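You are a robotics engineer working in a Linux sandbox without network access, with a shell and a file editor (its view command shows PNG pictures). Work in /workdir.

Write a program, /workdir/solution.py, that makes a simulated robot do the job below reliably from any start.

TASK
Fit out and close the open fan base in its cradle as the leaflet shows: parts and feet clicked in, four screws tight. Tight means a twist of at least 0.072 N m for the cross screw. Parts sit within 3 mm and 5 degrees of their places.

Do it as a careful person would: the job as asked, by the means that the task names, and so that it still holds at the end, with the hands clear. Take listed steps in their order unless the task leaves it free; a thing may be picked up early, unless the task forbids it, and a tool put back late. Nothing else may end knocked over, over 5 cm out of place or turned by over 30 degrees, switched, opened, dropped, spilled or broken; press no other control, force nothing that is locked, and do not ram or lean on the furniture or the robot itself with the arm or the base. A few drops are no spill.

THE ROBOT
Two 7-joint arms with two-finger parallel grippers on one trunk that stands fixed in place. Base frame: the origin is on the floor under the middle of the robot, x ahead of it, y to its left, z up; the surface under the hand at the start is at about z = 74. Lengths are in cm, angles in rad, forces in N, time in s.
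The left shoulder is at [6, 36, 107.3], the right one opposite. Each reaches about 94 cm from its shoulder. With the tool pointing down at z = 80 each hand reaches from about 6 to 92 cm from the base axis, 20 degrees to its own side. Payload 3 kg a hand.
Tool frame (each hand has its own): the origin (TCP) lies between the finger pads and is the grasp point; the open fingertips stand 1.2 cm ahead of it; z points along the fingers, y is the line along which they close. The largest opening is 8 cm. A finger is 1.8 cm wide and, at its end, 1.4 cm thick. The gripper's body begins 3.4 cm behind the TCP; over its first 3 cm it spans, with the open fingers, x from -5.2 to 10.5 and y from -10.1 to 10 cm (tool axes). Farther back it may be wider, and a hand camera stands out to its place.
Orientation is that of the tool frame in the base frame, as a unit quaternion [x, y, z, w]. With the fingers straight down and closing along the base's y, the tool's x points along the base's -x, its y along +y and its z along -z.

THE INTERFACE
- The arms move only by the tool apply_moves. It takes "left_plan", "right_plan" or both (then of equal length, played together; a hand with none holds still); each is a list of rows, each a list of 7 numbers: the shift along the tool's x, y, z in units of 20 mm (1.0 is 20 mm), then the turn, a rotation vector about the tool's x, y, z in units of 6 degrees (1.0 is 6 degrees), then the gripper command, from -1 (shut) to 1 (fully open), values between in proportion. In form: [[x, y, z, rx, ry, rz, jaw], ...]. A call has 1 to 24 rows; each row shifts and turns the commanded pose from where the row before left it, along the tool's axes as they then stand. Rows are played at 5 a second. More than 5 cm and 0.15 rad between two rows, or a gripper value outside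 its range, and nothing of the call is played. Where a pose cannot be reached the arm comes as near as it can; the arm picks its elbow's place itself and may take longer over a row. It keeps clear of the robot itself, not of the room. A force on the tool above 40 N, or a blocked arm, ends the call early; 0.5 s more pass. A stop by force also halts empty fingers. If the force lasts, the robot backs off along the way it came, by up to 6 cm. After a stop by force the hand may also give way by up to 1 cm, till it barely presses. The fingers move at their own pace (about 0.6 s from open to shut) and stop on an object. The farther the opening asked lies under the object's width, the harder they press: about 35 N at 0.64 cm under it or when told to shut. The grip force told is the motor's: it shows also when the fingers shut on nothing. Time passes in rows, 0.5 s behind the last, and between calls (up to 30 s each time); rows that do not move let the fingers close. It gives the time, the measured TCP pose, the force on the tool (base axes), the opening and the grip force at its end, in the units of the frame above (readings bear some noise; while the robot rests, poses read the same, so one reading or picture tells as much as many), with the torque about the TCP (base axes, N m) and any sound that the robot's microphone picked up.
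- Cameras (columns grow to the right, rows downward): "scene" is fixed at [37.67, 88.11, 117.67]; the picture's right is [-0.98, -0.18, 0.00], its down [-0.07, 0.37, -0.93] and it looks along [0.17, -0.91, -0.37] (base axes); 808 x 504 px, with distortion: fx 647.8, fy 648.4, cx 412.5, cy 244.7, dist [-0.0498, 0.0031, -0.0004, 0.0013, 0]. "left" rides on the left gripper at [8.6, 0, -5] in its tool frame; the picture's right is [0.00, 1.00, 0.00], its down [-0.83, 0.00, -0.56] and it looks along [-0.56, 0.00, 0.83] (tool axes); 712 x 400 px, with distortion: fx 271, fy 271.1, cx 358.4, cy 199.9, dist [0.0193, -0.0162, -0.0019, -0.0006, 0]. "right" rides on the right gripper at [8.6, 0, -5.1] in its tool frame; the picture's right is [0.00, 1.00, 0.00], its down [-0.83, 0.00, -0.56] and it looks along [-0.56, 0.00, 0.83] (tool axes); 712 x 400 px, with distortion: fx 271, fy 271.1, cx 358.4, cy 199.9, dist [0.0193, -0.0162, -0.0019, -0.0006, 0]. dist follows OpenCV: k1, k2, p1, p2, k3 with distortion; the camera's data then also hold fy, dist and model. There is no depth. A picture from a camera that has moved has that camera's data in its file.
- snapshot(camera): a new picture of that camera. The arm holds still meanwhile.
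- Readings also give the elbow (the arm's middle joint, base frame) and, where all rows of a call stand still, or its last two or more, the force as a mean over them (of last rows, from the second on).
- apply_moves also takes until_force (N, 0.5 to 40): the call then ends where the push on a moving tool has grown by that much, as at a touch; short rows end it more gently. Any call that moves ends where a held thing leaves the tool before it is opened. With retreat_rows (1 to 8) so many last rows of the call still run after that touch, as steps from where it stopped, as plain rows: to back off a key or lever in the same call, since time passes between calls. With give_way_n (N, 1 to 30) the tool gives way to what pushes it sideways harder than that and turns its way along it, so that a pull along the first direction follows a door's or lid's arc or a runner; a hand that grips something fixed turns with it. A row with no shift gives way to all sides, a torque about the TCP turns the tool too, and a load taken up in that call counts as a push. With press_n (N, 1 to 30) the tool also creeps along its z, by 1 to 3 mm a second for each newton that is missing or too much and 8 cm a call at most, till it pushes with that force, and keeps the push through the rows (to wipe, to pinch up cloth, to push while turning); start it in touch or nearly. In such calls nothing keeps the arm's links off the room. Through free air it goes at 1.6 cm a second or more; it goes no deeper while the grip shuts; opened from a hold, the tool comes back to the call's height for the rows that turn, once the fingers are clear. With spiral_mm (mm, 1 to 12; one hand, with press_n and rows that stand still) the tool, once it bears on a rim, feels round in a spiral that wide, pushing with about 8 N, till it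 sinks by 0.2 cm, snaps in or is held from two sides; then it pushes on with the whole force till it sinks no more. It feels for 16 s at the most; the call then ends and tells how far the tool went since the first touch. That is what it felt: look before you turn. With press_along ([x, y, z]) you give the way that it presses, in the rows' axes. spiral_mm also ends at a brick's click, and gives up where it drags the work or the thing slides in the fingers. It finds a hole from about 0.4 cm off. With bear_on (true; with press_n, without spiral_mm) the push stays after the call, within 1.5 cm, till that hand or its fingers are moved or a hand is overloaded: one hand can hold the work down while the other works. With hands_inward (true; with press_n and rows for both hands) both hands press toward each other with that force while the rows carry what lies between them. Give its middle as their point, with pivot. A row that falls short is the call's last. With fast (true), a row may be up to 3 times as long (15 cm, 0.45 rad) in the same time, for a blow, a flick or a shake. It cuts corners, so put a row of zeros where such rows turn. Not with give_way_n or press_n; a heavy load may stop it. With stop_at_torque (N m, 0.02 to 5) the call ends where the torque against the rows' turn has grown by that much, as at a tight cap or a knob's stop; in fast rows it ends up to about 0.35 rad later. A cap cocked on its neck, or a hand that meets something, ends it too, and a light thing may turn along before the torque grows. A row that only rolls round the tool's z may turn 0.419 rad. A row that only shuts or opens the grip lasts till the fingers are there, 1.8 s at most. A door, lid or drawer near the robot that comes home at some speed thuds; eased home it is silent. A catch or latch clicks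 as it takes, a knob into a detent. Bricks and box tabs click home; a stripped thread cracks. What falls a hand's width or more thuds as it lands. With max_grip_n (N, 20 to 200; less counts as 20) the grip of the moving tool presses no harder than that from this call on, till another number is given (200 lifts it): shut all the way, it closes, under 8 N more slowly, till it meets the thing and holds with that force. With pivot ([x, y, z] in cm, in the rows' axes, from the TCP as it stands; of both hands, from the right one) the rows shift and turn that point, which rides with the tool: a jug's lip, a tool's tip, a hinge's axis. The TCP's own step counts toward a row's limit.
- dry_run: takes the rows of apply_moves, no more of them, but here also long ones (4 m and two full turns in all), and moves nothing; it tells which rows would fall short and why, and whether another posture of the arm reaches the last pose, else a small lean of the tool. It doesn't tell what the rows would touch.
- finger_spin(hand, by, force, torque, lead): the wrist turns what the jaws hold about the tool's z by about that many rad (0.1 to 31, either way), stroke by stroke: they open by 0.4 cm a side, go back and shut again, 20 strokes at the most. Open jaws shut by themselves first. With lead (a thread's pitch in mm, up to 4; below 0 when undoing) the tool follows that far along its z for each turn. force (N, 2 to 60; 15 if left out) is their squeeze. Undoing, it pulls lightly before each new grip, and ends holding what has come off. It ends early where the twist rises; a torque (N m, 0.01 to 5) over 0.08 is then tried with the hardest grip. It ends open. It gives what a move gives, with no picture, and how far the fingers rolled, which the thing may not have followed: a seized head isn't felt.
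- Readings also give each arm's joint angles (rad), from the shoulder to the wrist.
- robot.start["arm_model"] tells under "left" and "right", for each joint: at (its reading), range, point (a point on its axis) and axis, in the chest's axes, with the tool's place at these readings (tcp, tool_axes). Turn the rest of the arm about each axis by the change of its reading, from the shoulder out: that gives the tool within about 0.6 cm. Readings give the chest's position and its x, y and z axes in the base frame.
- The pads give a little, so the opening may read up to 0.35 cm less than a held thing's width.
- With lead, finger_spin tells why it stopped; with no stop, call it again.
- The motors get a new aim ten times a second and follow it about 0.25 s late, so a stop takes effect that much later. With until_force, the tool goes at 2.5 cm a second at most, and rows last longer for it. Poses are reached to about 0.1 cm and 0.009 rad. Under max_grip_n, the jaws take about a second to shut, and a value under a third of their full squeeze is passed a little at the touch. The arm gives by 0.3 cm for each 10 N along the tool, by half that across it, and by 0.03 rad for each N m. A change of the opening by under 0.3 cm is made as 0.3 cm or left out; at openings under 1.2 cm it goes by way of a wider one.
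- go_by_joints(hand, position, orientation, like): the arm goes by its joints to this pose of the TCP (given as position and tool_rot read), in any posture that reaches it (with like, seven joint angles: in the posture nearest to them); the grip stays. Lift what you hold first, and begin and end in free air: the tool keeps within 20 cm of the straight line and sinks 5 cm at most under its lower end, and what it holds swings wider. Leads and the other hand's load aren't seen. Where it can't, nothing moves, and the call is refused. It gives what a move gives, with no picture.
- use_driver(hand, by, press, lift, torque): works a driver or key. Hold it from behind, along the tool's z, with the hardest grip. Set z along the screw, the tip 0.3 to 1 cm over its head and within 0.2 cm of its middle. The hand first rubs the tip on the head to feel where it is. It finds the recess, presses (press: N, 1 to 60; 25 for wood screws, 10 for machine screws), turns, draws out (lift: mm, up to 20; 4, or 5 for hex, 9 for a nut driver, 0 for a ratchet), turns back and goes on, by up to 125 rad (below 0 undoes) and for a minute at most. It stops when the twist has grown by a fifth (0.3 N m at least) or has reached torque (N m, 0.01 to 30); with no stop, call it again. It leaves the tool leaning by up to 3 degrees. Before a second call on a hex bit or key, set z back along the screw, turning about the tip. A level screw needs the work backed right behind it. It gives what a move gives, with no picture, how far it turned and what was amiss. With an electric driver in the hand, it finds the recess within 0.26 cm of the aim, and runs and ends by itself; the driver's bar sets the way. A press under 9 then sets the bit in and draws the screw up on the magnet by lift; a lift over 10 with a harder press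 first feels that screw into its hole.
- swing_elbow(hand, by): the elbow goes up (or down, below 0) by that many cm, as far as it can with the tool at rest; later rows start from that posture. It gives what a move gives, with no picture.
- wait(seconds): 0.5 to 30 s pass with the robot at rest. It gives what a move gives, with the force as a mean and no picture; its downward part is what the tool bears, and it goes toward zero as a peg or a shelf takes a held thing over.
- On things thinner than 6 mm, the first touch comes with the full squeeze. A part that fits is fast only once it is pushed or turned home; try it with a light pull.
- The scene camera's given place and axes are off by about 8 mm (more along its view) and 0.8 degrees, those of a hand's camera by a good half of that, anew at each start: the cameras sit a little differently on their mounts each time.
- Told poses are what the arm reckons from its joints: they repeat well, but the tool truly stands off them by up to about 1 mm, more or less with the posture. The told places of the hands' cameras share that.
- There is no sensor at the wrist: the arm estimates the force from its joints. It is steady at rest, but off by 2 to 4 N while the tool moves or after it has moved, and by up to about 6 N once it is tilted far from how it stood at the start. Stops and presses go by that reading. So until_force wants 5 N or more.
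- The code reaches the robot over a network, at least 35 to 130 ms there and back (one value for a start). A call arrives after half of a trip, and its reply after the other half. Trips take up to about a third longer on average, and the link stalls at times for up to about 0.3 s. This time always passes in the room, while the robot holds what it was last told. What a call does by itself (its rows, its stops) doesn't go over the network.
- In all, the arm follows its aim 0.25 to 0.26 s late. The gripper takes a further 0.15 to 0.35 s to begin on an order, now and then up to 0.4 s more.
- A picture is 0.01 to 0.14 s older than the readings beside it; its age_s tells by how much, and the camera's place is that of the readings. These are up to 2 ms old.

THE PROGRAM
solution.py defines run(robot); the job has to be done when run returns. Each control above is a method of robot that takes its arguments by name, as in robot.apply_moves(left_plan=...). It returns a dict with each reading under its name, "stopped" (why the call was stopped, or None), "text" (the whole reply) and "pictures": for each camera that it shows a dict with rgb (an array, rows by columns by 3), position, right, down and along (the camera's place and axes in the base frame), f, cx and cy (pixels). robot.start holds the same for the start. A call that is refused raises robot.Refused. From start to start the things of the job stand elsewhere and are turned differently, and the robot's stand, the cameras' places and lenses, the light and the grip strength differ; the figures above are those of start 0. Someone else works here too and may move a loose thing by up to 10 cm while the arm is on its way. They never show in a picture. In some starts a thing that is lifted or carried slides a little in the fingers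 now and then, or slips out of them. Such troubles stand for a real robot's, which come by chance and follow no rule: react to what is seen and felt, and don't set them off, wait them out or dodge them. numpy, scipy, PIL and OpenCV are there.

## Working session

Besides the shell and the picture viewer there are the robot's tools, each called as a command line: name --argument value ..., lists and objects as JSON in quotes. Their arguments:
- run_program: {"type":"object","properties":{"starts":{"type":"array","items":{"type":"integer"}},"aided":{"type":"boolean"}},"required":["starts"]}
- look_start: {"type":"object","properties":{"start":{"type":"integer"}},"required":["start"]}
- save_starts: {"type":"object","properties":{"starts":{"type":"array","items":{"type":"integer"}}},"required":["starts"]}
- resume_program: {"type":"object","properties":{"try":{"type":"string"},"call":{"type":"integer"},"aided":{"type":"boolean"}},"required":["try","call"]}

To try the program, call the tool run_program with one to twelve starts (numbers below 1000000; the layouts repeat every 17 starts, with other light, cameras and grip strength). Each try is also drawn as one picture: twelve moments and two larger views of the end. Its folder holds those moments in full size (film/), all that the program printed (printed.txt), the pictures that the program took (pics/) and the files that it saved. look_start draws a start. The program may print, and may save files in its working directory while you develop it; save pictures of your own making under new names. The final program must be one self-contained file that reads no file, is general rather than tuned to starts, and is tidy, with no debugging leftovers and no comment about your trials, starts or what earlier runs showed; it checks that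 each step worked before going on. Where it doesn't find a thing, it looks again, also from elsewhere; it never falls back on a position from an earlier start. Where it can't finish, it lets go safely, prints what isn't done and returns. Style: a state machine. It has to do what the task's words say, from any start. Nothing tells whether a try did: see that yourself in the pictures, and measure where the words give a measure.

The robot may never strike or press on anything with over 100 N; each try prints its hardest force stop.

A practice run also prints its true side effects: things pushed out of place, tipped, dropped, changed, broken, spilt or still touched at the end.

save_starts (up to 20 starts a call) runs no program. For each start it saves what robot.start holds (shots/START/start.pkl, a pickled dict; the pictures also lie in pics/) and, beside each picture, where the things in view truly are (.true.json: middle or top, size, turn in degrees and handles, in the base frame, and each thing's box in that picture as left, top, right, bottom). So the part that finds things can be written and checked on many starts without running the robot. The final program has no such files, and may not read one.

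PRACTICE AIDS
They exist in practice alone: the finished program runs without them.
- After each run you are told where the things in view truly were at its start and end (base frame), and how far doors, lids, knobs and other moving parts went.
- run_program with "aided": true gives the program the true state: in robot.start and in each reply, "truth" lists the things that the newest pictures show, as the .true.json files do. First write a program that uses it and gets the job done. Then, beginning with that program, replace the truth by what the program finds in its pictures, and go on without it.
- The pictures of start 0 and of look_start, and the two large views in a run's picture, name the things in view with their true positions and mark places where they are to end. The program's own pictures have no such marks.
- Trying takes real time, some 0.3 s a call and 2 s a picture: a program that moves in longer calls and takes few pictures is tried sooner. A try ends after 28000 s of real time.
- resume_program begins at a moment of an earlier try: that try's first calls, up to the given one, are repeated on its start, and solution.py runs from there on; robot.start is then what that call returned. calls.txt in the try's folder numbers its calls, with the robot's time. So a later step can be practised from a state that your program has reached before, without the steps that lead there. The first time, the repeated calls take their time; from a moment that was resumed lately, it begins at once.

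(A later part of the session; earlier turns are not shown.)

View /tmp/a.png

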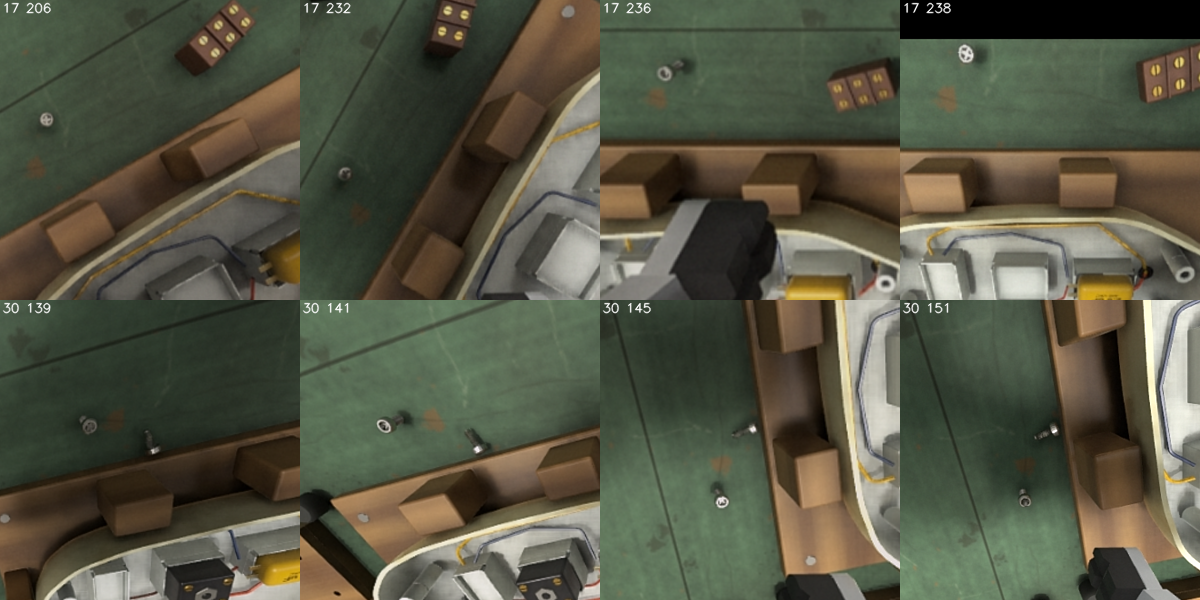

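```bash
cd /workdir; wc -l dev/src/*; cat dev/mk.sh; ls
```

```text
  103 dev/src/00_head.py
   53 dev/src/10_shapes.py
   88 dev/src/12_models.py
  180 dev/src/20_see.py
   67 dev/src/22_spots.py
   55 dev/src/24_fit.py
  128 dev/src/26_find.py
  326 dev/src/30_arm.py
   62 dev/src/40_plan.py
  153 dev/src/42_grasp.py
  267 dev/src/50_hands.py
  358 dev/src/60_job.py
 1840 total
#!/bin/bash
# mk.sh [final | RUNDIR CALL]
cd /workdir/dev
if [ "$1" = final ]; then cat src/*.py > ../solution.py; exit; fi
cat src/*.py rec.py > ../solution.py
if [ -n "$2" ]; then echo "RESUME=($2,'$(base64 -w0 ../runs/$1/state$2.pkl)','$(python -c "
import pickle,base64
s=pickle.load(open('/workdir/shots/0/start.pkl','rb'))
print(base64.b64encode(pickle.dumps({'arm_model':s['arm_model'],'chest position':s['chest position'],'pictures':{h:{'position':[0,0,0]} for h in('left','right')}})).decode())")')" >> ../solution.py; fi
python -c "exec(open('/workdir/solution.py').read())"
dev
pics
runs
shots
solution.py
start0
```

```bash
cd /workdir/dev/src; cat 00_head.py 10_shapes.py 12_models.py
```

```text
"""Fits out and closes the fan base: three parts, the plate, four screws, three feet.

Lengths are in cm and angles in degrees. The file has five layers: the shapes of the things,
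seeing, moving, planning, and the state machine that does the job.
"""
import collections
import contextlib
import copy

import cv2
import numpy as np
from scipy.optimize import least_squares
from scipy.spatial import ConvexHull
from scipy.spatial.transform import Rotation

# ---------------------------------------------------------------------------------- geometry

UP = np.array([0.0, 0.0, 1.0])


def unit(v):
    return v / np.maximum(np.linalg.norm(v, axis=-1, keepdims=True), 1e-9)


def dot(a, b):
    return np.sum(a * b, axis=-1)


def wrap(angle, period=360.0):
    return (angle + period / 2) % period - period / 2


def heading(v):
    return np.degrees(np.arctan2(v[..., 1], v[..., 0]))


def apart(a, b):
    """The level distance between two points."""
    return np.linalg.norm((np.asarray(a) - b)[..., :2], axis=-1)


def at_height(point, z):
    return np.array([point[0], point[1], z])


def rot(axes, *angles):
    return Rotation.from_euler(axes, angles, degrees=True).as_matrix().reshape(3, 3)


def ring(radius, z, count=32):
    a = np.arange(count) * 2 * np.pi / count
    return np.c_[radius * np.cos(a), radius * np.sin(a), np.full(count, z)]


def lattice(*axes):
    """All combinations of the given values, one a row."""
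    return np.stack(np.meshgrid(*axes, indexing='ij'), -1).reshape(-1, len(axes)).astype(float)


def span(low, high, step):
    return np.linspace(low, high, int(np.ceil(abs(high - low) / step - 1e-6)) + 1)


class Pose:
    """A rigid placement. Calling it carries points from its own frame to the outer one."""

    def __init__(self, p=(0, 0, 0), R=None):
        self.p = np.array(p, float)
        self.R = np.eye(3) if R is None else R

    @classmethod
    def level(cls, x, y, yaw, z=0.0):
        return cls((x, y, z), rot('Z', yaw))

    def __call__(self, points):
        return np.asarray(points, float) @ self.R.T + self.p

    def __matmul__(self, other):
        return Pose(self(other.p), self.R @ other.R)

    def inv(self):
        return Pose(-self.p @ self.R, self.R.T)

    def moved(self, shift=(0, 0, 0), turn=(0, 0, 0)):
        """Shifted, and turned about its own origin by a rotation vector (outer axes, rad)."""
        return Pose(self.p + shift, cv2.Rodrigues(np.array(turn, float))[0] @ self.R)

    @property
    def yaw(self):
        return heading(self.R[:, 0])

    @property
    def tilt(self):
        return np.degrees(np.arccos(np.clip(self.R[2, 2], -1, 1)))


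class Trouble(Exception):
    """A step did not work; it may be tried again."""


class Slip(Trouble):
    """A hand has lost its load."""


# ---------------------------------------------------------------------------------- shapes
# The cradle, the base and the plate share one kind of frame: x ahead, y along the base toward
# its flat end, z as in the room.

TABLE = 74.0
BOARD_TOP, HOLDER_TOP, PLATE_TOP, RIM_TOP = 75.2, 75.92, 79.75, 79.9


def slab(x0, x1, y0, y1, z):
    return np.array([[x0, y0, z], [x1, y0, z], [x1, y1, z], [x0, y1, z]], float)


def mirrored(half, z):
    half = np.c_[half, np.full(len(half), z)]
    return np.vstack([half, half[::-1] * [-1, 1, 1]])


def along_edge(polygon, step, outward=0.0):
    """Evenly spaced points along a level convex polygon, moved outward by some distance."""
    closed = np.vstack([polygon, polygon[:1]])
    lengths = np.r_[0, np.cumsum(np.linalg.norm(np.diff(closed, axis=0), axis=1))]
    marks = np.arange(step / 2, lengths[-1], step)
    points = np.column_stack([np.interp(marks, lengths, c) for c in closed.T])
    normals = unit(np.cross(np.diff(closed, axis=0), UP))[np.searchsorted(lengths, marks) - 1]
    return points + outward * normals * np.sign(dot(normals, points - polygon.mean(0)))[:, None]


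DOTS = lattice([-7, 7], [-12.5, 12.5], [75.24])
SCREW_RACK = lattice([-5.5, -1.5, 2.5, 6.5], [-19.31], [HOLDER_TOP])
FOOT_RACK = lattice([-4.5, 0.5, 5.5], [-22.92], [HOLDER_TOP])
BOSSES = np.array([(-2.5, 10.12, 79.57), (2.0, -9.4, 79.57), (2.5, 10.12, 79.57), (-2.0, -9.4, 79.57)])
SCREW_HOLES = BOSSES * [1, 1, 0]                                             # z = 0 is the plate's top
FOOT_HOLES = np.array([(0, 8.32, 0), (3.6, -5.5, 0), (-3.6, -5.5, 0)])
PLATE_HOLES = np.vstack([SCREW_HOLES, FOOT_HOLES])

RIM = mirrored([(3.1, 11.63), (3.7, 11.45), (4.15, 10.95), (5.95, 7.4), (6.35, 6.1), (6.45, 4.8), (6.4, 0.5),
                (6.05, -5.2), (5.7, -7), (5.15, -8.65), (4.3, -9.8), (3.2, -10.85), (1.6, -11.55), (0.5, -11.65)], RIM_TOP)
BOARD = slab(-8.7, 8.7, -14, 14, BOARD_TOP)
HOLDER = slab(-7.5, 8.5, -24.7, -17.4, HOLDER_TOP)
# Spots beside the holder and the board: x, y and the heading toward the wall.
WALL_SPOTS = np.vstack([lattice([-4.5, 5.5], [-15.8], [-90]), lattice([-4.5, 0.5, 5.5], [-26.2], [90]),
                        lattice([10], [-21], [180]), lattice([-9], [-21], [0]),
                        lattice([-4.5, 5.5], [-15.6], [90]), lattice([-5, 5], [15.5], [-90]),
                        lattice([10.2], [-10, 10], [180]), lattice([-10.2], [-10, 10], [0])])
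HOLLOW = along_edge(RIM, 1.0, -1.6) * [1, 1, 0] + 77.6 * UP
PLATE_EDGE = along_edge(RIM, 1.0, -0.42) * [1, 1, 0]
FIXTURES = [BOARD, HOLDER, *(hole + ring(0.5, -0.7) for hole in SCREW_RACK),
            slab(-1.9, 1.9, -13.8, 13.8, 78.5), slab(-8.5, 8.5, 2.3, 5.6, 78.5), slab(-8.5, 8.5, -6.2, -2.9, 78.5), RIM,
            slab(-9, 15, -46, -40.7, 76.2), slab(-12, 16, -75, -46, 83),     # the motor kit
            slab(-45, 50, 34.5, 60, 84), slab(-12, 16, 39, 60, 95)]            # the side table with its bottles
LEAFLETS = [(26, -20, 20), (21, -75, -39)]                                   # lower edge, from y, to y



def box(x, y, z, centre=(0, 0, 0), round_by=0.0):
    """The corners of a box of the given size, or points on its rounded corners."""
    corner = unit(lattice(*[[0, 1, 2.4]] * 3)[1:]) * round_by + np.array([x, y, z]) / 2 - round_by
    return np.unique((corner[:, None] * lattice(*[[-1, 1]] * 3)).reshape(-1, 3).round(6), axis=0) + centre


def lathe(*profile, at=(0, 0, 0), count=24):
    """A convex turned piece with a profile of (radius, z)."""
    return np.vstack([ring(radius, z, count) for radius, z in profile]) + at


def disc(radius, at, count=12):
    return lathe((radius, 0), (radius, 0.003), at=at, count=count)


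class Shape:
    """A thing as convex pieces, cut up into short edges. Its z points up when it is in its place.

    Marks are flat pieces that hide nothing. Turns are the ways in which it may lie, as angles about
    z, x and y. The cue is the look by which it is first noticed.
    """

    def __init__(self, name, cue, pieces, marks=(), turns=(), step=0.25):
        self.name, self.cue, self.pieces = name, cue, pieces
        self.turns = [rot('ZXY', *angles) for angles in turns]
        hulls = [ConvexHull(points) for points in [*pieces, *marks]]
        self.planes = [np.unique(hull.equations.round(4), axis=0) for hull in hulls[:len(pieces)]]
        self.corners = np.vstack(pieces)
        self.radius = np.linalg.norm(self.corners, axis=1).max()
        self.small = self.radius < 5
        self.width = np.ptp(self.corners[:, 0])
        self.tip = self.corners[:, 2].min() * UP
        rows = []
        for hull in hulls:
            normals = hull.equations[:, :3]
            for face, k in np.argwhere(hull.neighbors > np.arange(len(normals))[:, None]):
                other = hull.neighbors[face, k]
                a, b = hull.points[np.delete(hull.simplices[face], k)]
                count = int(np.linalg.norm(b - a) / step + 0.9)
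                if normals[face] @ normals[other] < 0.9999:
                    rows += [(a + (b - a) * (i + 0.5) / count, (b - a) / count, normals[face], normals[other])
                             for i in range(count)]
        self.points, self.edges, *self.faces = np.array(rows).transpose(1, 0, 2)

    def outline(self, view, pose):
        """The edges that a view shows: their points, their normals in the picture, their weights."""
        rays = pose.inv()(view.camera.p) - self.points
        one, other = (dot(rays, normals) > 0 for normals in self.faces)
        weights = (one ^ other) + 0.5 * (one & other & (dot(*self.faces) < 0.75))
        shown = np.flatnonzero(weights)
        for planes in self.planes:
            height = self.points[shown] @ planes[:, :3].T + planes[:, 3] + 0.004
            climb = rays[shown] @ planes[:, :3].T + 1e-12
            enter = np.where(climb < 0, -height / climb, 0).max(1, initial=0)
            shown = shown[enter > np.where(climb > 0, -height / climb, 1).min(1)]
        points = pose(self.points[shown])
        along = view.project(points + self.edges[shown] @ pose.R.T) - view.project(points)
        return points, unit(along[:, ::-1] * [1, -1]), weights[shown] * np.linalg.norm(along, axis=1)


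YAWS = np.arange(0, 360, 12)
CAPACITOR = Shape('capacitor', 'yellow',
                  [box(1.96, 3.72, 1.76, round_by=0.42)] + [box(0.3, 0.7, 0.06, (x, -2.22, 0)) for x in (-0.4, 0.4)],
                  turns=lattice(YAWS, [0], [0]))
SWITCH = Shape('switch', 'grey', [box(2.92, 3.3, 2.0)],
               [disc(0.28, at) for at in lattice([-1, 1], [-1.2, 1.2], [1.11])]
               + [disc(0.7, (0, 0, 1.15), 6) @ rot('Z', 30), disc(0.3, (0, 0, 1.15))],
               turns=lattice(YAWS[:15], [0], [0]))
TERMINAL = Shape('terminal block', 'brown',
                 [box(3.57, 1.97, 1.76)] + [box(0.06, 1.97, 0.2, (x, 0, 0.98)) for x in (-0.6, 0.6)],
                 [disc(0.24, at) for at in lattice([-1.2, 0, 1.2], [-0.5, 0.5], [0.96])],
                 turns=lattice(YAWS[:15], [0], [0]))
FOOT = Shape('foot', 'black', [lathe((0.9, -0.7), (0.76, 0.7)), lathe((0.2, -0.7), (0.2, -1.0), (0.1, -1.15), count=12)],
             turns=[(0, 0, 0), (0, 180, 0), *lattice(YAWS[::2], [32, 95, 140], [0])], step=0.2)
SCREW = Shape('screw', 'glint', [lathe((0.41, 0.3), (0.41, 0.7), (0.35, 0.78)), lathe((0.24, 0.3), (0.24, -0.8), count=12)],
              [disc(0.26, (0, 0, 0.78), 16)], turns=[(0, 0, 0), (0, 180, 0), *lattice(YAWS, [80], [0])], step=0.12)
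SCREW_HEAD = Shape('screw head', 'glint', SCREW.pieces[:1], [disc(0.26, (0, 0, 0.78), 16)], step=0.12)
PLATE = Shape('plate', 'pale', [np.vstack([PLATE_EDGE, PLATE_EDGE - 0.1 * UP]), box(2.8, 3.2, 1.2, (0, 0.45, 0.6))],
              [disc(0.28, at) for at in PLATE_HOLES], turns=lattice(np.arange(0, 360, 4), [0], [0]), step=0.5)
DRIVER = Shape('screwdriver', 'red',
               [lathe((0.7, 9.2), (1.15, 8.9), (1.5, 8.3), (1.62, 7.4)),
                lathe((1.62, 7.4), (1.58, 4.3), (1.45, 2.8), (1.22, 1.2)),
                lathe((1.22, 1.2), (1.3, -0.4), (1.15, -0.9), (0.85, -1.2)),
                lathe((0.27, -1.2), (0.27, -9.8), count=12), lathe((0.27, -9.8), (0.27, -10.6), (0.06, -11.2), count=12)],
               turns=lattice(np.arange(0, 360, 4), [90], [0]), step=0.4)
BIT_POINT = 0.55                                             # how far beyond its outline the bit bears
```

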